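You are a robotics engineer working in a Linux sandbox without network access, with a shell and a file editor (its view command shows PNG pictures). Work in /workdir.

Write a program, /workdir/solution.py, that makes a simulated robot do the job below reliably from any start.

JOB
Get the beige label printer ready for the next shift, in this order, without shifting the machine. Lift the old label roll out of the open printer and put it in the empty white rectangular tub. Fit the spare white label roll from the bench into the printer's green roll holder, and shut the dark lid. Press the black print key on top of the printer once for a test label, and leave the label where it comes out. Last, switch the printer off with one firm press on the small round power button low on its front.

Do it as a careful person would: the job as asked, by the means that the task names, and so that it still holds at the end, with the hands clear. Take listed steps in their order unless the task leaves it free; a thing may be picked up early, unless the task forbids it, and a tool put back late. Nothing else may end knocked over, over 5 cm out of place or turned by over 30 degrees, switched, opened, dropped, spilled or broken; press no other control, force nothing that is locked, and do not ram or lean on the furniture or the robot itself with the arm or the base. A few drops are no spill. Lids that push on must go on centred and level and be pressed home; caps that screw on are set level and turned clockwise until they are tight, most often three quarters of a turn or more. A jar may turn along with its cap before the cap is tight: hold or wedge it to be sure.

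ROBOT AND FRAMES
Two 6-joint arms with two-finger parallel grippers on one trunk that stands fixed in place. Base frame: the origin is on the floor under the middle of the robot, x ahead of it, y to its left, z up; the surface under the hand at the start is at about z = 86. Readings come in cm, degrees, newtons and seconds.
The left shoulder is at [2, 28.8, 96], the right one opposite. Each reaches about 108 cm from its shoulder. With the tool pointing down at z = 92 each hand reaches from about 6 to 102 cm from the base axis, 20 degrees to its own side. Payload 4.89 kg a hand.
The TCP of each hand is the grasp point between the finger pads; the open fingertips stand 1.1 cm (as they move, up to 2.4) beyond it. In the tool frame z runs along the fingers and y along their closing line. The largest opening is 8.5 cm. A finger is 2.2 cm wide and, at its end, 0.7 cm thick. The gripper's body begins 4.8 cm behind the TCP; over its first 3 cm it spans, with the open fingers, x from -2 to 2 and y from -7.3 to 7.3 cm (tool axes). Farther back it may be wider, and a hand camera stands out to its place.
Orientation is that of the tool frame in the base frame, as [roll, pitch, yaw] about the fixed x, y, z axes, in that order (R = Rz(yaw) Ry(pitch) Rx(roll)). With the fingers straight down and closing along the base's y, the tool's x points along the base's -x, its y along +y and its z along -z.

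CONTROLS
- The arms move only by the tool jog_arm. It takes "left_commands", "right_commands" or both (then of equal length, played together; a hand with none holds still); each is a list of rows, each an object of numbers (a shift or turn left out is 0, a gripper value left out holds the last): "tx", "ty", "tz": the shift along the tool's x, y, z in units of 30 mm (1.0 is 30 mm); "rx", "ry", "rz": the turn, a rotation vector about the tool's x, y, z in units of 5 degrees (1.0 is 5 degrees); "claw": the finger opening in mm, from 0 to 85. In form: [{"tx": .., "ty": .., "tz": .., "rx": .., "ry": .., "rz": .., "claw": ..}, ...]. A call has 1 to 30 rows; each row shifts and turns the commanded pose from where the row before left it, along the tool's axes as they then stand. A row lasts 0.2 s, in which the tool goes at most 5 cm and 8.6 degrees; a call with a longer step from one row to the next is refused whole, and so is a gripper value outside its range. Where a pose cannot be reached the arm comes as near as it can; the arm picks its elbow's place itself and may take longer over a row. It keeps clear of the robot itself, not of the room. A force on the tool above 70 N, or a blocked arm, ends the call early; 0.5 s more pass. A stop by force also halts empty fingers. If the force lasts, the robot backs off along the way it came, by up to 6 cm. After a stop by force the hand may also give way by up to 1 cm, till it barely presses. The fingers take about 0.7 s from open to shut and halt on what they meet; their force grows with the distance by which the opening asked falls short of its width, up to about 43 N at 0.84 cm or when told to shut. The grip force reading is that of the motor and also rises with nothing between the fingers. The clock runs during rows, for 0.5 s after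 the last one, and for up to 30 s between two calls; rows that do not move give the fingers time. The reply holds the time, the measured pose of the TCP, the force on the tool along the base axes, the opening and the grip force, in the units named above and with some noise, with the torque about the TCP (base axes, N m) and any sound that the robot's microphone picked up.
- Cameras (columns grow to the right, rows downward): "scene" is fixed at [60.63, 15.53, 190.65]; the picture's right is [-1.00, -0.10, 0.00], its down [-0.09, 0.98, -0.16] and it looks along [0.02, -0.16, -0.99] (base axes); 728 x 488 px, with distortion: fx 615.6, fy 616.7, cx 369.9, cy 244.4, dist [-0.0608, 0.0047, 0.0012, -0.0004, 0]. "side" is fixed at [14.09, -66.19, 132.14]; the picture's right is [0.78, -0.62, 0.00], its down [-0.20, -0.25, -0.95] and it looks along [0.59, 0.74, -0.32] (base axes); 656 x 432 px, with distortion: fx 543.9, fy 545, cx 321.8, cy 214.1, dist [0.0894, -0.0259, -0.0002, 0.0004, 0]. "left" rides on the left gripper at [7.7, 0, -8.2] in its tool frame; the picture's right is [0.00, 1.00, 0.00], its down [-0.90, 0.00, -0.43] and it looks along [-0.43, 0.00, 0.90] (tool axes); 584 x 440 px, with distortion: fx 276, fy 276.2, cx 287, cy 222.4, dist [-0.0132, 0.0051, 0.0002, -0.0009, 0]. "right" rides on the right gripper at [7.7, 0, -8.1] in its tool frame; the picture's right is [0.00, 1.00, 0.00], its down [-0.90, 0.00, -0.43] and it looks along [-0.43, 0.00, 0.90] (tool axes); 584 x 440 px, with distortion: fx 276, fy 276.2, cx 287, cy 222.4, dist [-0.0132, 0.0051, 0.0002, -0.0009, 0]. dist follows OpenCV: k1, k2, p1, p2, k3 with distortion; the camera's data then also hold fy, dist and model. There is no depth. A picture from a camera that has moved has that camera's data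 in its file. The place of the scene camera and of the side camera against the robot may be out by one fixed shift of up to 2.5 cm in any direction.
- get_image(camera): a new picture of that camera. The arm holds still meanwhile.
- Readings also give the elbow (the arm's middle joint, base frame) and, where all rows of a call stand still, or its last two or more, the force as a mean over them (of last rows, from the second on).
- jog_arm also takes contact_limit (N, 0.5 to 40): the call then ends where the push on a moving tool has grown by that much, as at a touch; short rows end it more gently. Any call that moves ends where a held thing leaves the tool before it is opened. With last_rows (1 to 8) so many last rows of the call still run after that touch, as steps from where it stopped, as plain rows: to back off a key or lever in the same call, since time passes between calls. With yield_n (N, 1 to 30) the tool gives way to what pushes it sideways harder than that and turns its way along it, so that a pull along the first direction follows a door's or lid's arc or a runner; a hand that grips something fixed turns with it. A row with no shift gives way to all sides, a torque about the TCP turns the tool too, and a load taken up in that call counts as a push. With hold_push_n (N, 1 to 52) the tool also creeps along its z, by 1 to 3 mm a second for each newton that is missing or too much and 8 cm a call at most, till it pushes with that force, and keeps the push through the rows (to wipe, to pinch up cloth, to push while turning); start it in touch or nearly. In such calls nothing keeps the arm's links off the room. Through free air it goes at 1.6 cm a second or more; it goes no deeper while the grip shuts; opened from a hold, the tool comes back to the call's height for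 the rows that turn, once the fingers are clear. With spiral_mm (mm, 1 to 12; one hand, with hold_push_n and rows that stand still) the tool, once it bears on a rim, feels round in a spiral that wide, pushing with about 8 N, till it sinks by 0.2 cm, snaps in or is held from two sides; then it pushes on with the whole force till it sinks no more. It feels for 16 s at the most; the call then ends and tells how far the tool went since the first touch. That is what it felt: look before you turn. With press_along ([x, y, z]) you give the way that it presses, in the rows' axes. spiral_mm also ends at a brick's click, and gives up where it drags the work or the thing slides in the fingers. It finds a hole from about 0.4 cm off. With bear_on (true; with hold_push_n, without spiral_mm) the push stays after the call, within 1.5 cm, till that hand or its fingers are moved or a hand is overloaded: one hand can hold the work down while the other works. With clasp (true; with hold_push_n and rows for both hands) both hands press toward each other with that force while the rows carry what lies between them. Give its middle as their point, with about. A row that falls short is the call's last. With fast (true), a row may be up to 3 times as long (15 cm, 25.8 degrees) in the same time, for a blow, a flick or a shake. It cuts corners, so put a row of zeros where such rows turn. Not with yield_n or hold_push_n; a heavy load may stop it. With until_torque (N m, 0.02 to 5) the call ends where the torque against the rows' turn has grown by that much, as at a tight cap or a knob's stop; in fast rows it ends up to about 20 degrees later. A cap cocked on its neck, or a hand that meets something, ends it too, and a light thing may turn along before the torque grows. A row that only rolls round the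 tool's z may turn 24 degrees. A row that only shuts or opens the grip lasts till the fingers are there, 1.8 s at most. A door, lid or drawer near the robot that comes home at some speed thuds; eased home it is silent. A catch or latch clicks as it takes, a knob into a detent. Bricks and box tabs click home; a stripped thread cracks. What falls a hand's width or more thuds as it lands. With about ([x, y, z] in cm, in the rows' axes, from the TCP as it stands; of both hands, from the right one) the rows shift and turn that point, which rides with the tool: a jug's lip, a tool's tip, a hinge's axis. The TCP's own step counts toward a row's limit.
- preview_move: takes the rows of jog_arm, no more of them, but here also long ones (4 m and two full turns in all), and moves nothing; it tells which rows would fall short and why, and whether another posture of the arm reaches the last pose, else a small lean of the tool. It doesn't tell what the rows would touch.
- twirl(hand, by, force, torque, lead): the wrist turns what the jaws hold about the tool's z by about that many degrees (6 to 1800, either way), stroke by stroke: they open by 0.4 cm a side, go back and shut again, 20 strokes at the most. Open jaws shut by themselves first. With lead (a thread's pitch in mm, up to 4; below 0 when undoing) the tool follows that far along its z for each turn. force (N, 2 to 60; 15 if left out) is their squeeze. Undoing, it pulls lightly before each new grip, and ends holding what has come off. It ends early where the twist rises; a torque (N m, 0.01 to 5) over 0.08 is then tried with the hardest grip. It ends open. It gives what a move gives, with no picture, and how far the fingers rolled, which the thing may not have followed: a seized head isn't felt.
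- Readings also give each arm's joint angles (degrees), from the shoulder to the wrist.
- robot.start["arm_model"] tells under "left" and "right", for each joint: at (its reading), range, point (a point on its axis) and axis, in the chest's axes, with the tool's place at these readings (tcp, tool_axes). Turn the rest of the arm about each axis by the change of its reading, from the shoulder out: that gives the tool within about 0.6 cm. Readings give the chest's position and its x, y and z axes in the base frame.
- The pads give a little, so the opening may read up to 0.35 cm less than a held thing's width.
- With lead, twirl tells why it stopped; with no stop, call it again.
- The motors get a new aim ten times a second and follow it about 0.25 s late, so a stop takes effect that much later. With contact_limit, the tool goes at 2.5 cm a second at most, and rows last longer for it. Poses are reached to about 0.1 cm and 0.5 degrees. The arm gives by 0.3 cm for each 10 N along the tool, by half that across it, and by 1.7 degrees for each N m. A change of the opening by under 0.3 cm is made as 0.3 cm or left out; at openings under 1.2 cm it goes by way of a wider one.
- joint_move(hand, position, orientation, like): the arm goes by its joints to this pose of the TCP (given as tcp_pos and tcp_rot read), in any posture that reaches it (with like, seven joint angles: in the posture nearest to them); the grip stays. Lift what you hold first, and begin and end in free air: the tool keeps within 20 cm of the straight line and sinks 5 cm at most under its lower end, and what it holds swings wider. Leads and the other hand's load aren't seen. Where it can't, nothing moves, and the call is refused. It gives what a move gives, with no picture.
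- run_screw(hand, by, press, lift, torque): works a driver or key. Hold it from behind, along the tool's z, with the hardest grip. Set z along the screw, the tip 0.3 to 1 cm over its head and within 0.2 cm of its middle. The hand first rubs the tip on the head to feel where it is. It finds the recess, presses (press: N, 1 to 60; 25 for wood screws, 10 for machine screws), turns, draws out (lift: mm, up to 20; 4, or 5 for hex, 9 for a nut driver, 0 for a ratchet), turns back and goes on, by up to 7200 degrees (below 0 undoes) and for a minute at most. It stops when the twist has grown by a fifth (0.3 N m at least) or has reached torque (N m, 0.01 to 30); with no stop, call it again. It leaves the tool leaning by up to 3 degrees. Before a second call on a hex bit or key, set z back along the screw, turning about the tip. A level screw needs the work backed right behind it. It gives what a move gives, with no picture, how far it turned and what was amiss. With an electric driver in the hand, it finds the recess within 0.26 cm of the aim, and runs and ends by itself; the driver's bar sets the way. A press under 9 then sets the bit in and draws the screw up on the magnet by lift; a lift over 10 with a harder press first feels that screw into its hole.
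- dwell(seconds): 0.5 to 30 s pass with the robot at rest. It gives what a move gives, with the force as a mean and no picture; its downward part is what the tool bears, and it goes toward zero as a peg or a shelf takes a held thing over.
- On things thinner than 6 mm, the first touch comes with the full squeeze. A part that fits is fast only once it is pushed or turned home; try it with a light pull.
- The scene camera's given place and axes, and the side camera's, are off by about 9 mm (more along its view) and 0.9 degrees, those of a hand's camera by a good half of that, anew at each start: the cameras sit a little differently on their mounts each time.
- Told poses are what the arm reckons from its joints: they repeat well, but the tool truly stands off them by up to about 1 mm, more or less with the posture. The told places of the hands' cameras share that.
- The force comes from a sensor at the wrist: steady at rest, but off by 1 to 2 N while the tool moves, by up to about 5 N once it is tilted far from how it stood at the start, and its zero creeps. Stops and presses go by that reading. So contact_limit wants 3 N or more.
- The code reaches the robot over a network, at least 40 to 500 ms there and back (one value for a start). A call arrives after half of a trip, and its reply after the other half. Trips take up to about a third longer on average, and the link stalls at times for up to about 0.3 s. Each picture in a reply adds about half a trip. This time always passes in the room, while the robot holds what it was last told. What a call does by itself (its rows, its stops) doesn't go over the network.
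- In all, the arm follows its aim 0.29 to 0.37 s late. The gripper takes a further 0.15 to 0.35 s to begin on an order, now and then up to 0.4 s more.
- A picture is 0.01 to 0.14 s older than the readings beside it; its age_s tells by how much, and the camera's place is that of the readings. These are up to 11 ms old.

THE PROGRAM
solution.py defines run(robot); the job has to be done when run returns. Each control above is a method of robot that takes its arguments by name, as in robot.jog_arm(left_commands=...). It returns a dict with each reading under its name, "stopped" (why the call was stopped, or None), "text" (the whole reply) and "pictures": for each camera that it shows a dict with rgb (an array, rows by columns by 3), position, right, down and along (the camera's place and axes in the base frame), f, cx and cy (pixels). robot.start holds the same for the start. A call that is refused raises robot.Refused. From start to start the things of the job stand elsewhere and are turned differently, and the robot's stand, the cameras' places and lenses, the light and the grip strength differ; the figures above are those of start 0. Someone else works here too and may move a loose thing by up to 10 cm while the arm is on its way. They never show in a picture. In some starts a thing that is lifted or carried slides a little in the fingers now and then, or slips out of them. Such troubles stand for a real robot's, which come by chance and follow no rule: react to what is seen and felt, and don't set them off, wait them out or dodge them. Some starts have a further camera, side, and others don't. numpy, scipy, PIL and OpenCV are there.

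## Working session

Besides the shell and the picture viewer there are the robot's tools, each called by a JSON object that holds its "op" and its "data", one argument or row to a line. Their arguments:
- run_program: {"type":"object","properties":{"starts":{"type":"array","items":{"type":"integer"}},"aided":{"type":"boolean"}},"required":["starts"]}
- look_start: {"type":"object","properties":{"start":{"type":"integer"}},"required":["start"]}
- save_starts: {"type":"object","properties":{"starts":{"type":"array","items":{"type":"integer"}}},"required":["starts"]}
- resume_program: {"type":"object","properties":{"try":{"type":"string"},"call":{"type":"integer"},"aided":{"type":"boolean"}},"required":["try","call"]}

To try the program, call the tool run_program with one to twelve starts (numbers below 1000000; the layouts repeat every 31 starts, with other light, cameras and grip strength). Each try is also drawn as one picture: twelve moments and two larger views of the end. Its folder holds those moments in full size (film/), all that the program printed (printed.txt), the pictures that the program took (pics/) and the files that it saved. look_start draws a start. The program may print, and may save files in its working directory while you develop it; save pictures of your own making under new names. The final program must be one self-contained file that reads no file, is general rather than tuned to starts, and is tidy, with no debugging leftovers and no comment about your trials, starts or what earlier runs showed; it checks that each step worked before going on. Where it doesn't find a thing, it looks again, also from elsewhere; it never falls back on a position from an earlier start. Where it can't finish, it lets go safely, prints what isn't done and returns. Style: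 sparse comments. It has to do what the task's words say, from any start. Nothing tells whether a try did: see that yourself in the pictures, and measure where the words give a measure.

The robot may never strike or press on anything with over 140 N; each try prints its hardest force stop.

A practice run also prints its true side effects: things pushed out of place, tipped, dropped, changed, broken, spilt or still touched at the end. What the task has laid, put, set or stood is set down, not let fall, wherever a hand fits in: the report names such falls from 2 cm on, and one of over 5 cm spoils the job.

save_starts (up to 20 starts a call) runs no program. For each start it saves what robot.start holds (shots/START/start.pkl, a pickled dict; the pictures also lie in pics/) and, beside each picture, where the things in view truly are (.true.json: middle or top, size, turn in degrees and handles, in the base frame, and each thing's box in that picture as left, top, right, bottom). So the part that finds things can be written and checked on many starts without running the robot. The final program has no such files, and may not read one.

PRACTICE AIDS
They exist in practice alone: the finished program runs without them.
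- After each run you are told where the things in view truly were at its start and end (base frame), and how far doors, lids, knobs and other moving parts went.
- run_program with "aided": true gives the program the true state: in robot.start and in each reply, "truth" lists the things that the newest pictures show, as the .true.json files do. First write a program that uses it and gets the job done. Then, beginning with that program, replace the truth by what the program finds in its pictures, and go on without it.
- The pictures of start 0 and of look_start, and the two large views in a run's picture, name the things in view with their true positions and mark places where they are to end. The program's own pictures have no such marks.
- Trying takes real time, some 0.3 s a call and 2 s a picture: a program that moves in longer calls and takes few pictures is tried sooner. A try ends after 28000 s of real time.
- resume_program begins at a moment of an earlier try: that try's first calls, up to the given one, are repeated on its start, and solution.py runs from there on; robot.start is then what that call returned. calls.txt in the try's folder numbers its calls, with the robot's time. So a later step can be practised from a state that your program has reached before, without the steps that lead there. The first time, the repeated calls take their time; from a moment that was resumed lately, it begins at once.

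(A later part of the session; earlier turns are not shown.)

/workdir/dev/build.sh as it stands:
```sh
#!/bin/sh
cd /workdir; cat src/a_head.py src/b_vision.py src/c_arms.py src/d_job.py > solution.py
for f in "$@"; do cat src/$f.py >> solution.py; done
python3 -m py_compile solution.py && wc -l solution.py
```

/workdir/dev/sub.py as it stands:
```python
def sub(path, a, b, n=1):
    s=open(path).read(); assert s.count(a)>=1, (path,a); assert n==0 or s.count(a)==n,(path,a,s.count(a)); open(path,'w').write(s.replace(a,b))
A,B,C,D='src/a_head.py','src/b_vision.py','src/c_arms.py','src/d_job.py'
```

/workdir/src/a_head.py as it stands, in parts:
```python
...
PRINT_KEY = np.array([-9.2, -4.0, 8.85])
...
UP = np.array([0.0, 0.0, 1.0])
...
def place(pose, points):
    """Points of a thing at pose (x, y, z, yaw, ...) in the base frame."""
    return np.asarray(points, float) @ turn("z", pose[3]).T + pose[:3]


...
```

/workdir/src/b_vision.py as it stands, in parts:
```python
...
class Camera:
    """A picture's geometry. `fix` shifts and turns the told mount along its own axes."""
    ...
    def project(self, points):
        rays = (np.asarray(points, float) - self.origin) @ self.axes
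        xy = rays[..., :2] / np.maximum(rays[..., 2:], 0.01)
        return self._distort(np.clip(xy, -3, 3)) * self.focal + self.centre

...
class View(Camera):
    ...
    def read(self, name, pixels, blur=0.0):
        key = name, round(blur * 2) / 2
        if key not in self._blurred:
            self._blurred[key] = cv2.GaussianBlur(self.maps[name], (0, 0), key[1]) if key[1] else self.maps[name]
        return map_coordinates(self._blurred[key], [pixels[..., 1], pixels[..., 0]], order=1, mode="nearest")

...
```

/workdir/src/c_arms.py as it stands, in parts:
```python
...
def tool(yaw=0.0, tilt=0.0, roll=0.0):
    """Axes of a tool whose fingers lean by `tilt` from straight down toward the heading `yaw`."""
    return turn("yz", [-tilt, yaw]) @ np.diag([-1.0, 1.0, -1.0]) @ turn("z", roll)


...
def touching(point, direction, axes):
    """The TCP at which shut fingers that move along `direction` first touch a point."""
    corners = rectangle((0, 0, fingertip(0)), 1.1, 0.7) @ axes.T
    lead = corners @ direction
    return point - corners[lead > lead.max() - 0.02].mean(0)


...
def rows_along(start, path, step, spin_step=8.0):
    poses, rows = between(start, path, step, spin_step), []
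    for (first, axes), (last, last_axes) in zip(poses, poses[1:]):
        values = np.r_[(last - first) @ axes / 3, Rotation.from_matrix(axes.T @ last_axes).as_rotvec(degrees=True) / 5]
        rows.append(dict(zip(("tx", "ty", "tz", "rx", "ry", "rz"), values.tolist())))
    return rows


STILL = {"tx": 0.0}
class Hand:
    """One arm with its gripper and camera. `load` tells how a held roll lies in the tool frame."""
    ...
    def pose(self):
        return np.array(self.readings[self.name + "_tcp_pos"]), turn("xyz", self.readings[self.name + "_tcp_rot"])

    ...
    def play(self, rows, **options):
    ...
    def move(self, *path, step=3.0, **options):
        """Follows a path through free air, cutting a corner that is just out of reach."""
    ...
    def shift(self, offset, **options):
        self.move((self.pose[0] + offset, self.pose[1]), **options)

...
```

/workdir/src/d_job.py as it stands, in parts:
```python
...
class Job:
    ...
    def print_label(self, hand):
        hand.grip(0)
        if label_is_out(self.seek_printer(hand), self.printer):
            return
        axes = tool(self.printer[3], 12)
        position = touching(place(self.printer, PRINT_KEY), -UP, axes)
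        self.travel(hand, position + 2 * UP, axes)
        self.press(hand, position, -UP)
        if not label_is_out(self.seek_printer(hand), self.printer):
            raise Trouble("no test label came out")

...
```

```bash
cd /workdir && python3 - <<'EOF'
exec(open('dev/sub.py').read())
sub(D,'''        position = touching(place(self.printer, PRINT_KEY), -UP, axes)
''','''        front_of_key = place(self.printer, PRINT_KEY - (0.55, 0, 0))  # keeps the fingers off the lid's edge
        position = touching(front_of_key, -UP, axes)
''')
EOF
cat > src/z_peek.py <<'EOF'
def run(robot):
    R = dict(robot.start); h = Hand(robot, "left", R); A = tool(20, 45, 130); X = np.array([1., 0, 0])
    print(h.pose[0], touching(np.array([68.45, 6.0, 88.5]), X, A))
    for dy, dz in [(0, 0)] + [(d, 0) for d in (-0.8, -0.6, -0.4, -0.2, 0.2, 0.4, 0.6, 0.8)] + [(0, d) for d in (-0.8, -0.6, -0.4, -0.2, 0.2, 0.4, 0.6, 0.8)]:
        P = touching(np.array([68.45, 6.0 + dy, 88.5 + dz]), X, A)
        s0 = h.play(rows_along(h.pose, [(P - 1.6 * X, A)], 3) + [STILL], contact_limit=5)
        stop = h.play(rows_along(h.pose, [(P - 0.7 * X, A)], 3) + [STILL], contact_limit=5); f = R["left_ft_force"]
        back = rows_along((P, A), [(P - 1.2 * X, A)], 0.4)
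        r = robot.jog_arm(left_commands=rows_along(h.pose, [(P + 0.85 * X, A)], 0.15)[:25] + back, contact_limit=4, last_rows=len(back)); R.update(r)
        print(dy, dz, "stop", s0, stop, f, "heard", r.get("heard"), [l[:18] for l in r["text"].split("\n") if "a touch in" in l], np.round(h.pose[0] - P, 2))
        h.shift(-0.6 * X)
    h.shift(np.array([-4., -1, 1]))
EOF
dev/build.sh z_peek
```

```text
1155 solution.py
```

{"op": "resume_program", "data": {
  "try": "runs/035_start314159",
  "call": 144
}}

```text
start 314159: the program ran to its end; ended at 348 s after 69 calls; force stops 0; side effects: none; picture: runs/038_start314159/film.png
truly, at the start (base frame, cm): label roll middle [79.7, 10.0, 90.4], turned -90.0 degrees; sorting tub top [64.5, -10.4, 86.2], turned 102.0 degrees; label roll middle [62.3, 26.0, 89.5], turned -90.0 degrees; printer lid middle [86.7, 10.0, 102.6], turned to 78.0 degrees (shut 0.0, open 105.0); print key middle [70.5, 6.0, 94.7], slid to -0.0 (shut 0.0, open 0.2); printer power key middle [68.5, 6.0, 88.5], slid to -0.0 (shut 0.0, open 0.2); label printer middle [77.2, 10.0, 90.7], turned -90.0 degrees
truly, at the end (base frame, cm): label roll middle [63.5, -10.8, 90.0], turned -78.0 degrees; sorting tub top [64.5, -10.4, 86.2], turned 102.0 degrees; label roll middle [79.8, 10.0, 90.3], turned -89.0 degrees; printer lid middle [80.1, 10.0, 95.6], turned to -0.0 degrees (shut 0.0, open 105.0); print key middle [70.5, 6.0, 94.7], slid to -0.0 (shut 0.0, open 0.2); printer power key middle [68.6, 6.0, 88.5], slid to -0.0 (shut 0.0, open 0.2); label printer middle [77.2, 10.0, 90.7], turned -90.0 degrees; sorting tub middle [64.5, -10.4, 88.0], turned 102.0 degrees; lock box key middle [78.4, -11.1, 86.3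], turned -70.0 degrees; small parts jar middle [77.0, 27.0, 89.7], turned -90.0 degrees; jar lid middle [77.0, 27.0, 93.1], turned -90.0 degrees; sponge middle [40.0, -52.0, 87.6]; white charging plug middle [103.5, -1.2, 86.3], turned 0.0 degrees
truly, parts that move: printer lid turns from 0 (shut) to 105 (open) degrees: 78 at the start, -0 to 78 on the way, -0 at the end; print key slides from 0 (shut) to 2 (open) mm: -0 at the start, -0 to -0 on the way, -0 at the end; printer power key slides from 0 (shut) to 2 (open) mm: -0 at the start, -0 to -0 on the way, -0 at the end
[65.25  4.81 89.33] [66.16347401  4.74987259 89.3179122 ]
0 0 stop False False [-2.4, 1.8, 0.2] heard click ['a touch in row 10;'] [-0.94 -0.05 -0.04]
-0.8 0 stop False False [-1.9, 2.5, -0.7] heard click ['a touch in row 10;'] [-0.89 -0.03  0.02]
-0.6 0 stop False False [-2.0, 1.9, -0.3] heard click ['a touch in row 9; '] [-0.95  0.   -0.01]
-0.4 0 stop False False [-1.9, 2.2, 0.1] heard click ['a touch in row 9; '] [-0.95 -0.01 -0.03]
-0.2 0 stop False False [-2.6, 1.9, 0.0] heard click ['a touch in row 10;'] [-0.9   0.06  0.  ]
0.2 0 stop False False [-2.0, 2.5, -0.2] heard click ['a touch in row 9; '] [-0.86 -0.03 -0.06]
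0.4 0 stop False False [-2.7, 2.7, 0.2] heard click ['a touch in row 9; '] [-0.92  0.    0.06]
0.6 0 stop False False [-2.6, 2.2, -0.2] heard click ['a touch in row 10;'] [-0.9  -0.01  0.03]
0.8 0 stop False False [-1.9, 2.3, -0.3] heard click ['a touch in row 9; '] [-0.95  0.02  0.02]
0 -0.8 stop False False [-2.4, 2.6, 0.6] heard click ['a touch in row 9; '] [-0.95  0.01  0.03]
0 -0.6 stop False False [-2.2, 1.9, 0.3] heard click ['a touch in row 9; '] [-0.94  0.   -0.02]
0 -0.4 stop False False [-2.9, 2.2, 0.0] heard click ['a touch in row 9; '] [-0.89 -0.07 -0.02]
0 -0.2 stop False False [-2.5, 2.4, -0.1] heard click ['a touch in row 9; '] [-0.94  0.02  0.  ]
0 0.2 stop False False [-2.2, 2.0, 0.2] heard click ['a touch in row 10;'] [-0.97  0.07  0.03]
0 0.4 stop False False [-2.6, 2.7, 0.9] heard click ['a touch in row 10;'] [-0.87  0.08  0.07]
0 0.6 stop False False [-2.3, 1.7, 0.0] heard click ['a touch in row 9; '] [-0.85 -0.03  0.02]
0 0.8 stop False False [-2.0, 2.3, -0.7] heard click ['a touch in row 10;'] [-0.85 -0.03  0.04]
```

```bash
cd /workdir && dev/build.sh && diff old/final_v3.py solution.py; awk 'length>120' solution.py | wc -l; grep -c "^def run" solution.py
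```

```text
1143 solution.py
1077c1077,1078
<         position = touching(place(self.printer, PRINT_KEY), -UP, axes)
---
>         front_of_key = place(self.printer, PRINT_KEY - (0.55, 0, 0))  # keeps the fingers off the lid's edge
>         position = touching(front_of_key, -UP, axes)
0
1
```

{"op": "run_program", "data": {
  "starts": [143,144,145,146,147,148,149,150,151,152,153,154]
}}

```text
start 143: the program ran to its end; ended at 279 s after 150 calls; force stops 0; side effects: none; picture: runs/039_start143/film.png
truly, at the start (base frame, cm): label roll middle [84.7, 10.0, 90.4], turned -90.0 degrees; sorting tub top [59.8, -30.6, 86.2], turned -110.0 degrees; label roll middle [67.3, 26.0, 89.5], turned -90.0 degrees; printer lid middle [91.7, 10.0, 102.6], turned to 78.0 degrees (shut 0.0, open 105.0); print key middle [75.5, 6.0, 94.7], slid to -0.0 (shut 0.0, open 0.2); printer power key middle [73.5, 6.0, 88.5], slid to -0.0 (shut 0.0, open 0.2); label printer middle [82.2, 10.0, 90.7], turned -90.0 degrees
truly, at the end (base frame, cm): label roll middle [59.7, -30.5, 89.9], turned -111.0 degrees; sorting tub top [59.8, -30.6, 86.2], turned -110.0 degrees; label roll middle [84.8, 10.0, 90.3], turned -90.0 degrees; printer lid middle [85.1, 10.0, 95.6], turned to -0.0 degrees (shut 0.0, open 105.0); print key middle [75.5, 6.0, 94.7], slid to -0.0 (shut 0.0, open 0.2); printer power key middle [73.5, 6.0, 88.5], slid to -0.0 (shut 0.0, open 0.2); label printer middle [82.2, 10.0, 90.7], turned -90.0 degrees; sponge middle [45.0, -52.0, 87.6]; sorting tub middle [59.8, -30.6, 88.0], turned -110.0 degrees
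truly, parts that move: printer lid turns from 0 (shut) to 105 (open) degrees: 78 at the start, -0 to 78 on the way, -0 at the end; print key slides from 0 (shut) to 2 (open) mm: -0 at the start, -0 to -0 on the way, -0 at the end; printer power key slides from 0 (shut) to 2 (open) mm: -0 at the start, -0 to -0 on the way, -0 at the end; power strip switch turns from -12 (shut) to 12 (open) degrees: 12 at the start, 12 to 12 on the way, 12 at the end; top left drawer slides from 0 (shut) to 420 (open) mm: 0 at the start, 0 to 0 on the way, 0 at the end; second left drawer slides from 0 (shut) to 420 (open) mm: 0 at the start, 0 to 0 on the way, 0 at the end
The printer is ready and switched off.

start 144: the program ran to its end; ended at 258 s after 158 calls; force stops 0; side effects: none; picture: runs/039_start144/film.png
truly, at the start (base frame, cm): label roll middle [79.7, 5.0, 90.4], turned -90.0 degrees; sorting tub top [73.5, -27.2, 86.2], turned -53.0 degrees; label roll middle [62.3, 21.0, 89.5], turned -90.0 degrees; printer lid middle [86.7, 5.0, 102.6], turned to 78.0 degrees (shut 0.0, open 105.0); print key middle [70.5, 1.0, 94.7], slid to -0.0 (shut 0.0, open 0.2); printer power key middle [68.5, 1.0, 88.5], slid to -0.0 (shut 0.0, open 0.2); label printer middle [77.2, 5.0, 90.7], turned -90.0 degrees; jar lid middle [77.0, 22.0, 93.1], turned -90.0 degrees
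truly, at the end (base frame, cm): label roll middle [72.7, -27.8, 90.0], turned -53.0 degrees; label roll middle [79.7, 5.0, 90.3], turned -90.0 degrees; printer lid middle [80.1, 5.0, 95.6], turned to -0.0 degrees (shut 0.0, open 105.0); print key middle [70.5, 1.0, 94.7], slid to -0.0 (shut 0.0, open 0.2); printer power key middle [68.5, 1.0, 88.5], slid to -0.0 (shut 0.0, open 0.2); label printer middle [77.2, 5.0, 90.7], turned -90.0 degrees; sponge middle [40.0, -57.0, 87.6]
truly, parts that move: printer lid turns from 0 (shut) to 105 (open) degrees: 78 at the start, -0 to 78 on the way, -0 at the end; print key slides from 0 (shut) to 2 (open) mm: -0 at the start, -0 to -0 on the way, -0 at the end; printer power key slides from 0 (shut) to 2 (open) mm: -0 at the start, -0 to -0 on the way, -0 at the end; power strip switch turns from -12 (shut) to 12 (open) degrees: 12 at the start, 12 to 12 on the way, 12 at the end
Trouble: the display is still lit.
The printer is ready and switched off.

start 145: the program ran to its end; ended at 272 s after 149 calls; force stops 0; side effects: none; picture: runs/039_start145/film.png
truly, at the start (base frame, cm): label roll middle [79.7, 15.0, 90.4], turned -90.0 degrees; sorting tub top [63.9, -7.2, 86.2], turned 66.0 degrees; label roll middle [62.3, 31.0, 89.5], turned -90.0 degrees; printer lid middle [86.7, 15.0, 102.6], turned to 78.0 degrees (shut 0.0, open 105.0); print key middle [70.5, 11.0, 94.7], slid to -0.0 (shut 0.0, open 0.2); printer power key middle [68.5, 11.0, 88.5], slid to -0.0 (shut 0.0, open 0.2); label printer middle [77.2, 15.0, 90.7], turned -90.0 degrees
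truly, at the end (base frame, cm): label roll middle [64.1, -6.7, 89.9], turned -24.0 degrees; sorting tub top [63.9, -7.2, 86.2], turned 66.0 degrees; label roll middle [79.7, 15.0, 90.3], turned -90.0 degrees; printer lid middle [80.1, 15.0, 95.6], turned to -0.0 degrees (shut 0.0, open 105.0); print key middle [70.5, 11.0, 94.7], slid to -0.0 (shut 0.0, open 0.2); printer power key middle [68.5, 11.0, 88.5], slid to -0.0 (shut 0.0, open 0.2); label printer middle [77.2, 15.0, 90.7], turned -90.0 degrees; sponge middle [40.0, -47.0, 87.6]; bagged spoon middle [68.4, -55.0, 86.7], turned -70.0 degrees
truly, parts that move: printer lid turns from 0 (shut) to 105 (open) degrees: 78 at the start, -0 to 78 on the way, -0 at the end; print key slides from 0 (shut) to 2 (open) mm: -0 at the start, -0 to -0 on the way, -0 at the end; printer power key slides from 0 (shut) to 2 (open) mm: -0 at the start, -0 to -0 on the way, -0 at the end; spray bottle trigger turns from 0 (shut) to 20 (open) degrees: -0 at the start, -0 to -0 on the way, -0 at the end; power strip switch turns from -12 (shut) to 12 (open) degrees: 12 at the start, 12 to 12 on the way, 12 at the end; top left drawer slides from 0 (shut) to 420 (open) mm: 0 at the start, 0 to 0 on the way, 0 at the end; second left drawer slides from 0 (shut) to 420 (open) mm: 0 at the start, 0 to 0 on the way, 0 at the end
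The printer is ready and switched off.

start 146: the program ran to its end; ended at 278 s after 141 calls; force stops 0; side effects: none; picture: runs/039_start146/film.png
truly, at the start (base frame, cm): label roll middle [79.7, 10.0, 90.4], turned -90.0 degrees; sorting tub top [67.9, -30.1, 86.2], turned -176.0 degrees; label roll middle [62.3, 26.0, 89.5], turned -90.0 degrees; printer lid middle [86.7, 10.0, 102.6], turned to 78.0 degrees (shut 0.0, open 105.0); print key middle [70.5, 6.0, 94.7], slid to -0.0 (shut 0.0, open 0.2); printer power key middle [68.5, 6.0, 88.5], slid to -0.0 (shut 0.0, open 0.2); label printer middle [77.2, 10.0, 90.7], turned -90.0 degrees
truly, at the end (base frame, cm): label roll middle [66.8, -30.3, 90.0], turned -86.0 degrees; label roll middle [79.7, 9.9, 90.3], turned -90.0 degrees; printer lid middle [80.1, 10.0, 95.6], turned to -0.0 degrees (shut 0.0, open 105.0); print key middle [70.5, 6.0, 94.7], slid to -0.0 (shut 0.0, open 0.2); printer power key middle [68.5, 6.0, 88.5], slid to -0.0 (shut 0.0, open 0.2); label printer middle [77.2, 10.0, 90.7], turned -90.0 degrees; sponge middle [40.0, -52.0, 87.6]; sorting tub middle [67.9, -30.1, 88.0], turned -176.0 degrees
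truly, parts that move: printer lid turns from 0 (shut) to 105 (open) degrees: 78 at the start, -0 to 78 on the way, -0 at the end; print key slides from 0 (shut) to 2 (open) mm: -0 at the start, -0 to -0 on the way, -0 at the end; printer power key slides from 0 (shut) to 2 (open) mm: -0 at the start, -0 to -0 on the way, -0 at the end; spray bottle trigger turns from 0 (shut) to 20 (open) degrees: -0 at the start, -0 to -0 on the way, -0 at the end; power strip switch turns from -12 (shut) to 12 (open) degrees: 12 at the start, 12 to 12 on the way, 12 at the end
The printer is ready and switched off.

start 147: the program ran to its end; ended at 253 s after 151 calls; force stops 0; side effects: none; picture: runs/039_start147/film.png
truly, at the start (base frame, cm): label roll middle [84.7, 10.0, 90.4], turned -90.0 degrees; sorting tub top [61.3, -10.3, 86.2], turned -5.0 degrees; label roll middle [67.3, 26.0, 89.5], turned -90.0 degrees; printer lid middle [91.7, 10.0, 102.6], turned to 78.0 degrees (shut 0.0, open 105.0); print key middle [75.5, 6.0, 94.7], slid to -0.0 (shut 0.0, open 0.2); printer power key middle [73.5, 6.0, 88.5], slid to -0.0 (shut 0.0, open 0.2); label printer middle [82.2, 10.0, 90.7], turned -90.0 degrees; sorting tub middle [61.3, -10.3, 88.0], turned -5.0 degrees
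truly, at the end (base frame, cm): label roll middle [61.2, -10.4, 89.9], turned -95.0 degrees; sorting tub top [61.3, -10.3, 86.2], turned -5.0 degrees; label roll middle [84.7, 10.0, 90.3], turned -90.0 degrees; printer lid middle [85.1, 10.0, 95.6], turned to -0.0 degrees (shut 0.0, open 105.0); print key middle [75.5, 6.0, 94.7], slid to -0.0 (shut 0.0, open 0.2); label printer middle [82.2, 10.0, 90.7], turned -90.0 degrees; sponge middle [45.0, -52.0, 87.6]
truly, parts that move: printer lid turns from 0 (shut) to 105 (open) degrees: 78 at the start, -0 to 78 on the way, -0 at the end; print key slides from 0 (shut) to 2 (open) mm: -0 at the start, -0 to -0 on the way, -0 at the end; printer power key slides from 0 (shut) to 2 (open) mm: -0 at the start, -0 to -0 on the way, -0 at the end; power strip switch turns from -12 (shut) to 12 (open) degrees: 12 at the start, 12 to 12 on the way, 12 at the end; top left drawer slides from 0 (shut) to 420 (open) mm: 0 at the start, 0 to 0 on the way, 0 at the end; second left drawer slides from 0 (shut) to 420 (open) mm: 0 at the start, 0 to 0 on the way, 0 at the end
The printer is ready and switched off.

start 148: the program ran to its end; ended at 246 s after 150 calls; force stops 0; side effects: none; picture: runs/039_start148/film.png
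truly, at the start (base frame, cm): label roll middle [84.7, 15.0, 90.4], turned -90.0 degrees; sorting tub top [67.8, -25.1, 86.2], turned 153.0 degrees; label roll middle [67.3, 31.0, 89.5], turned -90.0 degrees; printer lid middle [91.7, 15.0, 102.6], turned to 78.0 degrees (shut 0.0, open 105.0); print key middle [75.5, 11.0, 94.7], slid to -0.0 (shut 0.0, open 0.2); printer power key middle [73.5, 11.0, 88.5], slid to -0.0 (shut 0.0, open 0.2); label printer middle [82.2, 15.0, 90.7], turned -90.0 degrees
truly, at the end (base frame, cm): label roll middle [67.0, -24.8, 90.0], turned -117.0 degrees; sorting tub top [67.8, -25.1, 86.2], turned 153.0 degrees; label roll middle [84.7, 14.9, 90.4], turned -90.0 degrees; printer lid middle [85.1, 15.0, 95.6], turned to -0.0 degrees (shut 0.0, open 105.0); print key middle [75.5, 11.0, 94.7], slid to -0.0 (shut 0.0, open 0.2); printer power key middle [73.5, 11.0, 88.5], slid to -0.0 (shut 0.0, open 0.2); label printer middle [82.2, 15.0, 90.7], turned -90.0 degrees; sponge middle [45.0, -47.0, 87.6]
truly, parts that move: printer lid turns from 0 (shut) to 105 (open) degrees: 78 at the start, -0 to 78 on the way, -0 at the end; print key slides from 0 (shut) to 2 (open) mm: -0 at the start, -0 to -0 on the way, -0 at the end; printer power key slides from 0 (shut) to 2 (open) mm: -0 at the start, -0 to -0 on the way, -0 at the end; spray bottle trigger turns from 0 (shut) to 20 (open) degrees: -0 at the start, -0 to -0 on the way, -0 at the end; power strip switch turns from -12 (shut) to 12 (open) degrees: 12 at the start, 12 to 12 on the way, 12 at the end
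The printer is ready and switched off.

start 149: the program ran to its end; ended at 286 s after 150 calls; force stops 0; side effects: none; picture: runs/039_start149/film.png
truly, at the start (base frame, cm): label roll middle [84.7, 10.0, 90.4], turned -90.0 degrees; sorting tub top [71.5, -33.2, 86.2], turned 132.0 degrees; label roll middle [67.3, 26.0, 89.5], turned -90.0 degrees; printer lid middle [91.7, 10.0, 102.6], turned to 78.0 degrees (shut 0.0, open 105.0); print key middle [75.5, 6.0, 94.7], slid to -0.0 (shut 0.0, open 0.2); printer power key middle [73.5, 6.0, 88.5], slid to -0.0 (shut 0.0, open 0.2); label printer middle [82.2, 10.0, 90.7], turned -90.0 degrees
truly, at the end (base frame, cm): label roll middle [71.5, -33.2, 89.9], turned -48.0 degrees; sorting tub top [71.5, -33.2, 86.2], turned 132.0 degrees; label roll middle [84.7, 9.9, 90.3], turned -90.0 degrees; printer lid middle [85.1, 10.0, 95.6], turned to -0.0 degrees (shut 0.0, open 105.0); print key middle [75.5, 6.0, 94.7], slid to -0.0 (shut 0.0, open 0.2); printer power key middle [73.5, 6.0, 88.5], slid to -0.0 (shut 0.0, open 0.2); label printer middle [82.2, 10.0, 90.7], turned -90.0 degrees; sponge middle [45.0, -52.0, 87.6]
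truly, parts that move: printer lid turns from 0 (shut) to 105 (open) degrees: 78 at the start, -0 to 78 on the way, -0 at the end; print key slides from 0 (shut) to 2 (open) mm: -0 at the start, -0 to -0 on the way, -0 at the end; printer power key slides from 0 (shut) to 2 (open) mm: -0 at the start, -0 to -0 on the way, -0 at the end; spray bottle trigger turns from 0 (shut) to 20 (open) degrees: -0 at the start, -0 to -0 on the way, -0 at the end; power strip switch turns from -12 (shut) to 12 (open) degrees: 12 at the start, 12 to 12 on the way, 12 at the end; top left drawer slides from 0 (shut) to 420 (open) mm: 0 at the start, 0 to 0 on the way, 0 at the end; second left drawer slides from 0 (shut) to 420 (open) mm: 0 at the start, 0 to 0 on the way, 0 at the end
The printer is ready and switched off.

start 150: the program ran to its end; ended at 237 s after 154 calls; force stops 0; side effects: none; picture: runs/039_start150/film.png
truly, at the start (base frame, cm): label roll middle [84.7, 15.0, 90.4], turned -90.0 degrees; sorting tub top [64.8, -30.7, 86.2], turned -1.0 degrees; label roll middle [67.3, 31.0, 89.5], turned -90.0 degrees; printer lid middle [91.7, 15.0, 102.6], turned to 78.0 degrees (shut 0.0, open 105.0); print key middle [75.5, 11.0, 94.7], slid to -0.0 (shut 0.0, open 0.2); printer power key middle [73.5, 11.0, 88.5], slid to -0.0 (shut 0.0, open 0.2); label printer middle [82.2, 15.0, 90.7], turned -90.0 degrees; sorting tub middle [64.8, -30.7, 88.0], turned -1.0 degrees
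truly, at the end (base frame, cm): label roll middle [63.9, -30.7, 90.0], turned -90.0 degrees; sorting tub top [64.8, -30.7, 86.2], turned -1.0 degrees; label roll middle [84.7, 14.9, 90.3], turned -90.0 degrees; printer lid middle [85.1, 15.0, 95.6], turned to -0.0 degrees (shut 0.0, open 105.0); print key middle [75.5, 11.0, 94.7], slid to -0.0 (shut 0.0, open 0.2); printer power key middle [73.5, 11.0, 88.5], slid to -0.0 (shut 0.0, open 0.2); label printer middle [82.2, 15.0, 90.7], turned -90.0 degrees; sponge middle [45.0, -47.0, 87.6]; sorting tub middle [64.8, -30.7, 88.0], turned -1.0 degrees
truly, parts that move: printer lid turns from 0 (shut) to 105 (open) degrees: 78 at the start, -0 to 78 on the way, -0 at the end; print key slides from 0 (shut) to 2 (open) mm: -0 at the start, -0 to -0 on the way, -0 at the end; printer power key slides from 0 (shut) to 2 (open) mm: -0 at the start, -0 to -0 on the way, -0 at the end; power strip switch turns from -12 (shut) to 12 (open) degrees: 12 at the start, 12 to 12 on the way, 12 at the end; top left drawer slides from 0 (shut) to 420 (open) mm: 0 at the start, 0 to 0 on the way, 0 at the end; spray bottle trigger turns from 0 (shut) to 20 (open) degrees: -0 at the start, -0 to -0 on the way, -0 at the end; second left drawer slides from 0 (shut) to 420 (open) mm: 0 at the start, 0 to 0 on the way, 0 at the end
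The printer is ready and switched off.

start 151: the program ran to its end; ended at 232 s after 149 calls; force stops 0; side effects: none; picture: runs/039_start151/film.png
truly, at the start (base frame, cm): label roll middle [84.7, 10.0, 90.4], turned -90.0 degrees; sorting tub top [68.2, -16.0, 86.2], turned -148.0 degrees; label roll middle [67.3, 26.0, 89.5], turned -90.0 degrees; printer lid middle [91.7, 10.0, 102.6], turned to 78.0 degrees (shut 0.0, open 105.0); print key middle [75.5, 6.0, 94.7], slid to -0.0 (shut 0.0, open 0.2); printer power key middle [73.5, 6.0, 88.5], slid to -0.0 (shut 0.0, open 0.2); label printer middle [82.2, 10.0, 90.7], turned -90.0 degrees
truly, at the end (base frame, cm): label roll middle [68.1, -16.2, 89.9], turned -58.0 degrees; sorting tub top [68.2, -16.0, 86.2], turned -148.0 degrees; label roll middle [84.8, 9.9, 90.3], turned -90.0 degrees; printer lid middle [85.1, 10.0, 95.6], turned to -0.0 degrees (shut 0.0, open 105.0); print key middle [75.5, 6.0, 94.7], slid to -0.0 (shut 0.0, open 0.2); printer power key middle [73.5, 6.0, 88.5], slid to -0.0 (shut 0.0, open 0.2); label printer middle [82.2, 10.0, 90.7], turned -90.0 degrees; sponge middle [45.0, -52.0, 87.6]
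truly, parts that move: printer lid turns from 0 (shut) to 105 (open) degrees: 78 at the start, -0 to 78 on the way, -0 at the end; print key slides from 0 (shut) to 2 (open) mm: -0 at the start, -0 to -0 on the way, -0 at the end; printer power key slides from 0 (shut) to 2 (open) mm: -0 at the start, -0 to -0 on the way, -0 at the end; power strip switch turns from -12 (shut) to 12 (open) degrees: 12 at the start, 12 to 12 on the way, 12 at the end
The printer is ready and switched off.

start 152: the program ran to its end; ended at 322 s after 149 calls; force stops 0; side effects: none; picture: runs/039_start152/film.png
truly, at the start (base frame, cm): label roll middle [84.7, 10.0, 90.4], turned -90.0 degrees; sorting tub top [65.4, -25.9, 86.2], turned 152.0 degrees; label roll middle [67.3, 26.0, 89.5], turned -90.0 degrees; printer lid middle [91.7, 10.0, 102.6], turned to 78.0 degrees (shut 0.0, open 105.0); print key middle [75.5, 6.0, 94.7], slid to -0.0 (shut 0.0, open 0.2); printer power key middle [73.5, 6.0, 88.5], slid to -0.0 (shut 0.0, open 0.2); label printer middle [82.2, 10.0, 90.7], turned -90.0 degrees
truly, at the end (base frame, cm): label roll middle [65.5, -25.9, 89.9], turned -118.0 degrees; sorting tub top [65.4, -25.9, 86.2], turned 152.0 degrees; label roll middle [84.7, 10.0, 90.3], turned -90.0 degrees; printer lid middle [85.1, 10.0, 95.6], turned to -0.0 degrees (shut 0.0, open 105.0); print key middle [75.5, 6.0, 94.7], slid to -0.0 (shut 0.0, open 0.2); label printer middle [82.2, 10.0, 90.7], turned -90.0 degrees; sponge middle [45.0, -52.0, 87.6]; sorting tub middle [65.4, -25.9, 88.0], turned 152.0 degrees
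truly, parts that move: printer lid turns from 0 (shut) to 105 (open) degrees: 78 at the start, -0 to 78 on the way, -0 at the end; print key slides from 0 (shut) to 2 (open) mm: -0 at the start, -0 to -0 on the way, -0 at the end; printer power key slides from 0 (shut) to 2 (open) mm: -0 at the start, -0 to -0 on the way, -0 at the end; power strip switch turns from -12 (shut) to 12 (open) degrees: 12 at the start, 12 to 12 on the way, 12 at the end; top left drawer slides from 0 (shut) to 420 (open) mm: 0 at the start, 0 to 0 on the way, 0 at the end; spray bottle trigger turns from 0 (shut) to 20 (open) degrees: -0 at the start, -0 to -0 on the way, -0 at the end; second left drawer slides from 0 (shut) to 420 (open) mm: 0 at the start, 0 to 0 on the way, 0 at the end
The printer is ready and switched off.

start 153: the program ran to its end; ended at 240 s after 142 calls; force stops 0; side effects: none; picture: runs/039_start153/film.png
truly, at the start (base frame, cm): label roll middle [79.7, 10.0, 90.4], turned -90.0 degrees; sorting tub top [55.5, -34.2, 86.2], turned -44.0 degrees; label roll middle [62.3, 26.0, 89.5], turned -90.0 degrees; printer lid middle [86.7, 10.0, 102.6], turned to 78.0 degrees (shut 0.0, open 105.0); print key middle [70.5, 6.0, 94.7], slid to -0.0 (shut 0.0, open 0.2); printer power key middle [68.5, 6.0, 88.5], slid to -0.0 (shut 0.0, open 0.2); label printer middle [77.2, 10.0, 90.7], turned -90.0 degrees
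truly, at the end (base frame, cm): label roll middle [54.6, -35.0, 90.0], turned -44.0 degrees; sorting tub top [55.5, -34.2, 86.2], turned -44.0 degrees; label roll middle [79.7, 9.9, 90.3], turned -90.0 degrees; printer lid middle [80.1, 10.0, 95.6], turned to -0.0 degrees (shut 0.0, open 105.0); print key middle [70.5, 6.0, 94.7], slid to -0.0 (shut 0.0, open 0.2); printer power key middle [68.5, 6.0, 88.5], slid to -0.0 (shut 0.0, open 0.2); label printer middle [77.2, 10.0, 90.7], turned -90.0 degrees; sponge middle [40.0, -52.0, 87.6]; sorting tub middle [55.5, -34.2, 88.0], turned -44.0 degrees
truly, parts that move: printer lid turns from 0 (shut) to 105 (open) degrees: 78 at the start, -0 to 78 on the way, -0 at the end; print key slides from 0 (shut) to 2 (open) mm: -0 at the start, -0 to -0 on the way, -0 at the end; printer power key slides from 0 (shut) to 2 (open) mm: -0 at the start, -0 to -0 on the way, -0 at the end; power strip switch turns from -12 (shut) to 12 (open) degrees: 12 at the start, 12 to 12 on the way, 12 at the end; top left drawer slides from 0 (shut) to 420 (open) mm: 0 at the start, 0 to 0 on the way, 0 at the end; second left drawer slides from 0 (shut) to 420 (open) mm: 0 at the start, 0 to 0 on the way, 0 at the end
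The printer is ready and switched off.

start 154: the program ran to its end; ended at 264 s after 151 calls; force stops 0; side effects: none; picture: runs/039_start154/film.png
truly, at the start (base frame, cm): label roll middle [84.7, 10.0, 90.4], turned -90.0 degrees; sorting tub top [68.7, -10.6, 86.2], turned -27.0 degrees; label roll middle [67.3, 26.0, 89.5], turned -90.0 degrees; printer lid middle [91.7, 10.0, 102.6], turned to 78.0 degrees (shut 0.0, open 105.0); print key middle [75.5, 6.0, 94.7], slid to -0.0 (shut 0.0, open 0.2); printer power key middle [73.5, 6.0, 88.5], slid to -0.0 (shut 0.0, open 0.2); label printer middle [82.2, 10.0, 90.7], turned -90.0 degrees
truly, at the end (base frame, cm): label roll middle [68.7, -10.7, 89.9], turned -28.0 degrees; sorting tub top [68.7, -10.6, 86.2], turned -27.0 degrees; label roll middle [84.7, 9.9, 90.3], turned -90.0 degrees; printer lid middle [85.1, 10.0, 95.6], turned to -0.0 degrees (shut 0.0, open 105.0); print key middle [75.5, 6.0, 94.7], slid to -0.0 (shut 0.0, open 0.2); printer power key middle [73.5, 6.0, 88.5], slid to -0.0 (shut 0.0, open 0.2); label printer middle [82.2, 10.0, 90.7], turned -90.0 degrees; sponge middle [45.0, -52.0, 87.6]
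truly, parts that move: printer lid turns from 0 (shut) to 105 (open) degrees: 78 at the start, -0 to 78 on the way, -0 at the end; print key slides from 0 (shut) to 2 (open) mm: -0 at the start, -0 to -0 on the way, -0 at the end; printer power key slides from 0 (shut) to 2 (open) mm: -0 at the start, -0 to -0 on the way, -0 at the end; power strip switch turns from -12 (shut) to 12 (open) degrees: 12 at the start, 12 to 12 on the way, 12 at the end; spray bottle trigger turns from 0 (shut) to 20 (open) degrees: -0 at the start, -0 to -0 on the way, -0 at the end; top left drawer slides from 0 (shut) to 420 (open) mm: 0 at the start, 0 to 0 on the way, 0 at the end; second left drawer slides from 0 (shut) to 420 (open) mm: 0 at the start, 0 to 0 on the way, 0 at the end
The printer is ready and switched off.
```

```bash
cd /workdir && cp solution.py old/final_v4.py && tail -30 runs/039_start144/calls.txt | tr '\n' ';'; echo; tail -26 runs/025_start104/calls.txt | tr '\n' ';'; cat > src/z_peek.py <<'EOF'
def run(robot):
    print("\n".join(l for l in robot.start.get("text").split("\n") if not l.startswith(("right", "chest", "left_j", "left_e"))))
    print(robot.start.get("heard"))
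    robot.get_image(camera="left"); robot.get_image(camera="scene")
EOF
dev/build.sh z_peek
```

```text
129 193.6 s jog_arm;130 194.5 s jog_arm;131 194.6 s preview_move;132 195.6 s jog_arm;133 195.7 s get_image;134 200.7 s jog_arm;135 207.9 s jog_arm;136 209.0 s jog_arm;137 212.6 s jog_arm;138 215.2 s dwell;139 217.2 s jog_arm;140 217.3 s preview_move;141 221.4 s jog_arm;142 221.5 s get_image;143 223.5 s jog_arm;144 224.3 s jog_arm;145 224.4 s preview_move;146 225.5 s jog_arm;147 225.5 s get_image;148 230.8 s jog_arm;149 237.9 s jog_arm;150 239.0 s jog_arm;151 242.5 s jog_arm;152 245.1 s dwell;153 247.2 s jog_arm;154 247.2 s preview_move;155 251.3 s jog_arm;156 251.4 s get_image;157 256.7 s jog_arm;158 257.7 s jog_arm;
135 222.2 s get_image;136 227.6 s jog_arm;137 234.9 s jog_arm;138 236.1 s jog_arm;139 242.4 s jog_arm;140 245.2 s dwell;141 247.4 s jog_arm;142 247.6 s preview_move;143 251.8 s jog_arm;144 252.1 s get_image;145 254.3 s jog_arm;146 255.3 s jog_arm;147 255.5 s preview_move;148 256.8 s jog_arm;149 257.0 s get_image;150 262.5 s jog_arm;151 269.9 s jog_arm;152 271.1 s jog_arm;153 277.5 s jog_arm;154 280.2 s dwell;155 282.4 s jog_arm;156 282.6 s preview_move;157 286.9 s jog_arm;158 287.1 s get_image;159 292.4 s jog_arm;160 293.7 s jog_arm;1147 solution.py
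```

{"op": "resume_program", "data": {
  "try": "runs/039_start144",
  "call": 137
}}

```text
start 144: the program ran to its end; ended at 213 s after 2 calls; force stops 0; side effects: none; picture: runs/040_start144/film.png
truly, at the start (base frame, cm): label roll middle [79.7, 5.0, 90.4], turned -90.0 degrees; sorting tub top [73.5, -27.2, 86.2], turned -53.0 degrees; label roll middle [62.3, 21.0, 89.5], turned -90.0 degrees; printer lid middle [86.7, 5.0, 102.6], turned to 78.0 degrees (shut 0.0, open 105.0); print key middle [70.5, 1.0, 94.7], slid to -0.0 (shut 0.0, open 0.2); printer power key middle [68.5, 1.0, 88.5], slid to -0.0 (shut 0.0, open 0.2); label printer middle [77.2, 5.0, 90.7], turned -90.0 degrees; jar lid middle [77.0, 22.0, 93.1], turned -90.0 degrees
truly, at the end (base frame, cm): label roll middle [72.7, -27.8, 90.0], turned -53.0 degrees; label roll middle [79.7, 5.0, 90.3], turned -90.0 degrees; printer lid middle [80.1, 5.0, 95.6], turned to -0.0 degrees (shut 0.0, open 105.0); print key middle [70.5, 1.0, 94.7], slid to -0.0 (shut 0.0, open 0.2); printer power key middle [68.5, 1.0, 88.5], slid to -0.0 (shut 0.0, open 0.2); label printer middle [77.2, 5.0, 90.7], turned -90.0 degrees; lock box key middle [78.4, -16.1, 86.3], turned -70.0 degrees; small parts jar middle [77.0, 22.0, 89.7], turned -90.0 degrees; jar lid middle [77.0, 22.0, 93.1], turned -90.0 degrees; sorting tub middle [73.5, -27.2, 88.0], turned -53.0 degrees; sponge middle [40.0, -57.0, 87.6]; white charging plug middle [103.5, -6.2, 86.3], turned 0.0 degrees; power bank middle [105.0, 13.5, 86.8], turned 0.0 degrees; white charging cord middle [104.0, -22.3, 86.3]
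truly, parts that move: printer lid turns from 0 (shut) to 105 (open) degrees: 78 at the start, -0 to 78 on the way, -0 at the end; print key slides from 0 (shut) to 2 (open) mm: -0 at the start, -0 to -0 on the way, -0 at the end; printer power key slides from 0 (shut) to 2 (open) mm: -0 at the start, -0 to -0 on the way, -0 at the end; power strip switch turns from -12 (shut) to 12 (open) degrees: 12 at the start, 12 to 12 on the way, 12 at the end
t: 212.6
left_tcp_pos: [65.22, -0.34, 89.33]
left_tcp_rot: [142.5, -27.0, 79.4]
left_ft_force: [-0.9, 0.8, -1.3]
left_moment: [0.04, -0.12, -0.07]
left_gripper_width: 0.0
left_gripper_force: 15.1
left joints allow a turn about the tool's z of: [90.0, -250.0]
a touch in row 9; it went on from row 12
heard: click
click
```

```bash
cd /workdir && python3 - <<'EOF'
import glob
from PIL import Image
a=Image.open(sorted(glob.glob('runs/040_start144/pics/*left.png'))[-1]).convert('RGB')
b=Image.open(sorted(glob.glob('runs/040_start144/pics/*scene.png'))[-1]).convert('RGB')
ps=sorted(glob.glob('runs/039_start144/pics/*.png'), key=lambda f:int(f.split('/')[-1].split('_')[0]))[-4:]
im=Image.new('RGB',(1312,488+200)); im.paste(a,(0,0)); im.paste(b,(584,0))
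for i,p in enumerate(ps): im.paste(Image.open(p).convert('RGB').crop((180,5,420,184)).resize((268,200)).rotate(180),(i*280,488))
im.save('/tmp/peek.png')
EOF
```

```text
(no output)
```

View /tmp/peek.png

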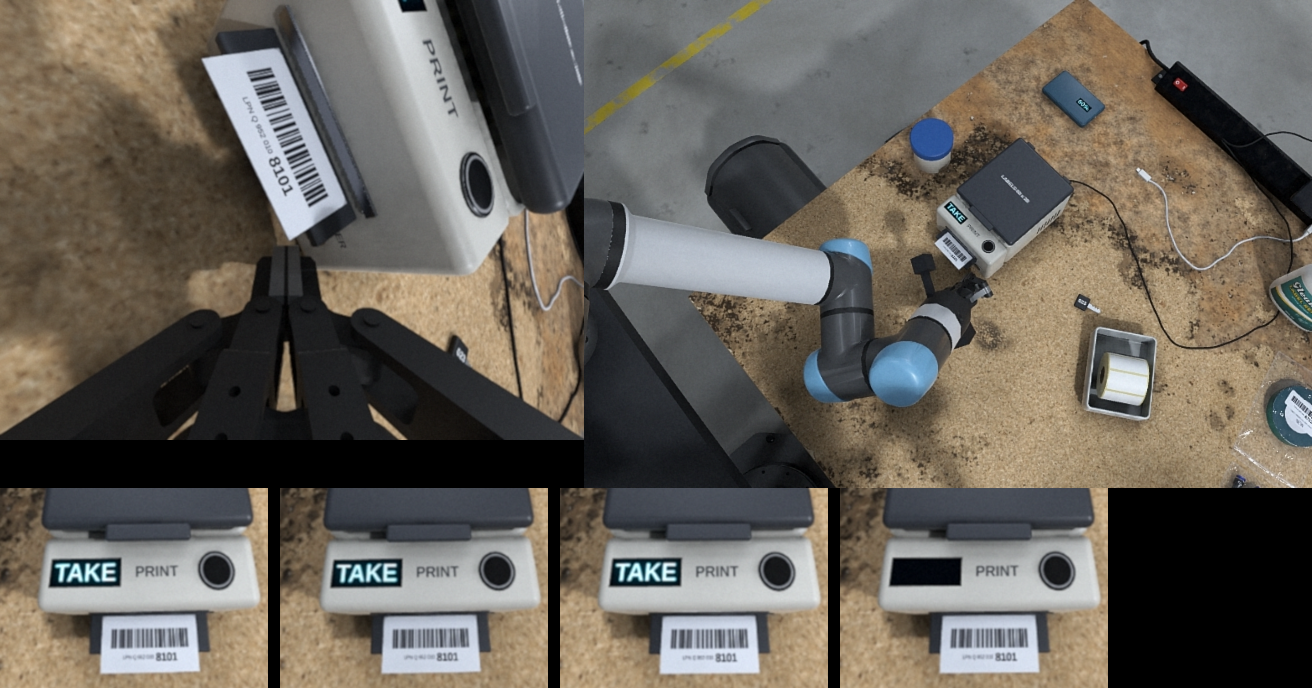

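```bash
cd /workdir && cat > src/z_press.py <<'EOF'
np.set_printoptions(suppress=True, precision=2)
from collections import Counter
def _lit(robot):
    p = robot.get_image(camera="scene")["pictures"]["scene"]; rgb = p["rgb"].astype(float)
    u, v = Camera(p).project(np.array([70.5, 8.9, 94.6])).round().astype(int)
    w = rgb[v - 25:v + 25, u - 25:u + 25]
    return int(((w[..., 1] - w[..., 0] > 35) & (w[..., 2] - w[..., 1] < 30)).sum()) > 30
def run(robot):
    R = dict(robot.start); h = Hand(robot, "left", R); p0, A = h.pose; X = np.array([1., 0, 0])
    P = p0 + 0.7 * X; state = True; rng = np.random.default_rng(2); out = {}
    print("P", P)
    back = rows_along((P, A), [(P - 1.2 * X, A)], 0.4)
    def go(rows, **o):
        nonlocal state
        r = robot.jog_arm(left_commands=rows, **o); R.update(r); now = _lit(robot); changed = now != state; state = now
        return changed, r.get("heard")
    def home():
        h.move((P - 0.7 * X + rng.normal(size=3) * (0.06, 0.05, 0.05), A))
    stroke = lambda: rows_along(h.pose, [(P + 0.85 * X, A)], 0.15)
    print("first", go(stroke() + back, contact_limit=4, last_rows=len(back))); home()
    two = rows_along(h.pose, [(P + 0.45 * X, A), (P - 0.5 * X, A), (P + 0.45 * X, A), (P - 0.7 * X, A)], 0.2)
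    print("two presses in one call", go(two)); home()
    for i in range(50):
        out.setdefault("B", []).append(go(stroke() + back, contact_limit=4, last_rows=len(back))); home()
        a = go(stroke(), contact_limit=4); x, f = h.pose[0][0] - P[0], R["left_ft_force"][0]
        b = go(back); home()
        out.setdefault("hold", []).append((a, b))
        if i < 8 or not a[0] or b[0] or b[1]: print(i, a, b, round(x, 2), f, R["left_ft_force"][0])
    for k in out: print(k, Counter(out[k]))
    h.move((P + (-4, 0, 2), A))
EOF
dev/build.sh z_press
```

```text
1173 solution.py
```

{"op": "resume_program", "data": {
  "try": "runs/039_start144",
  "call": 136
}}

```text
start 144: the program ran to its end; ended at 707 s after 407 calls; force stops 0; side effects: none; picture: runs/041_start144/film.png
truly, at the start (base frame, cm): label roll middle [79.7, 5.0, 90.4], turned -90.0 degrees; sorting tub top [73.5, -27.2, 86.2], turned -53.0 degrees; label roll middle [62.3, 21.0, 89.5], turned -90.0 degrees; printer lid middle [86.7, 5.0, 102.6], turned to 78.0 degrees (shut 0.0, open 105.0); print key middle [70.5, 1.0, 94.7], slid to -0.0 (shut 0.0, open 0.2); printer power key middle [68.5, 1.0, 88.5], slid to -0.0 (shut 0.0, open 0.2); label printer middle [77.2, 5.0, 90.7], turned -90.0 degrees; jar lid middle [77.0, 22.0, 93.1], turned -90.0 degrees
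truly, at the end (base frame, cm): label roll middle [72.7, -27.8, 90.0], turned -53.0 degrees; sorting tub top [73.5, -27.2, 86.2], turned -53.0 degrees; label roll middle [79.7, 5.0, 90.3], turned -90.0 degrees; printer lid middle [80.1, 5.0, 95.6], turned to -0.0 degrees (shut 0.0, open 105.0); print key middle [70.5, 1.0, 94.7], slid to -0.0 (shut 0.0, open 0.2); printer power key middle [68.6, 1.0, 88.5], slid to -0.0 (shut 0.0, open 0.2); label printer middle [77.2, 5.0, 90.7], turned -90.0 degrees; lock box key middle [78.4, -16.1, 86.3], turned -70.0 degrees; small parts jar middle [77.0, 22.0, 89.7], turned -90.0 degrees; jar lid middle [77.0, 22.0, 93.1], turned -90.0 degrees; sorting tub middle [73.5, -27.2, 88.0], turned -53.0 degrees; sponge middle [40.0, -57.0, 87.6]; white charging plug middle [103.5, -6.2, 86.3], turned 0.0 degrees
truly, parts that move: printer lid turns from 0 (shut) to 105 (open) degrees: 78 at the start, -0 to 78 on the way, -0 at the end; print key slides from 0 (shut) to 2 (open) mm: -0 at the start, -0 to -0 on the way, -0 at the end; printer power key slides from 0 (shut) to 2 (open) mm: -0 at the start, -0 to 0.9 on the way, -0 at the end; power strip switch turns from -12 (shut) to 12 (open) degrees: 12 at the start, 12 to 12 on the way, 12 at the end
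P [66.14 -0.21 89.24]
first (True, 'click')
two presses in one call (False, 'click, click')
0 (True, 'click') (False, None) 0.21 -3.0 -1.1
1 (True, 'click') (False, None) 0.24 -2.7 -1.6
2 (True, 'click') (False, None) 0.22 -2.4 -1.8
3 (True, 'click') (False, None) 0.21 -2.6 -0.9
4 (True, 'click') (False, None) 0.24 -3.2 -1.3
5 (True, 'click') (False, None) 0.22 -2.4 -1.2
6 (False, 'click') (False, None) 0.21 -2.7 -1.3
7 (True, 'click') (False, None) 0.2 -2.7 -0.9
B Counter({(True, 'click'): 47, (False, 'click'): 3})
hold Counter({((True, 'click'), (False, None)): 49, ((False, 'click'), (False, None)): 1})
```

```bash
cd /workdir && python3 - <<'EOF'
s=open('src/z_press.py').read()
head=s[:s.index("def run(robot)")]
open('src/z_peek.py','w').write(head+'''
def run(robot):
    R = dict(robot.start); h = Hand(robot, "left", R); p0, A = h.pose; X = np.array([1., 0, 0])
    P = p0 + 0.7 * X
    h.move((P - 0.1 * X, A))
    row = rows_along((P, A), [(P + 0.03 * X, A)], 1); backrow = rows_along((P, A), [(P - 0.03 * X, A)], 1)
    for i in range(40):
        r = robot.jog_arm(left_commands=(row if i < 20 else backrow) + [STILL] * 4); R.update(r)
        g = robot.get_image(camera="left")
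        key = [t for t in g.get("truth", []) if "power key" in str(t)]
        if i == 0: print(key)
        k = {a: b for a, b in key[0].items() if isinstance(b, (int, float))} if key else None
        print(i, round(h.pose[0][0] - P[0], 2), np.round(R["left_mean force"], 1), r.get("heard"), _lit(robot), k)
''')
EOF
dev/build.sh z_peek
```

```text
1163 solution.py
```

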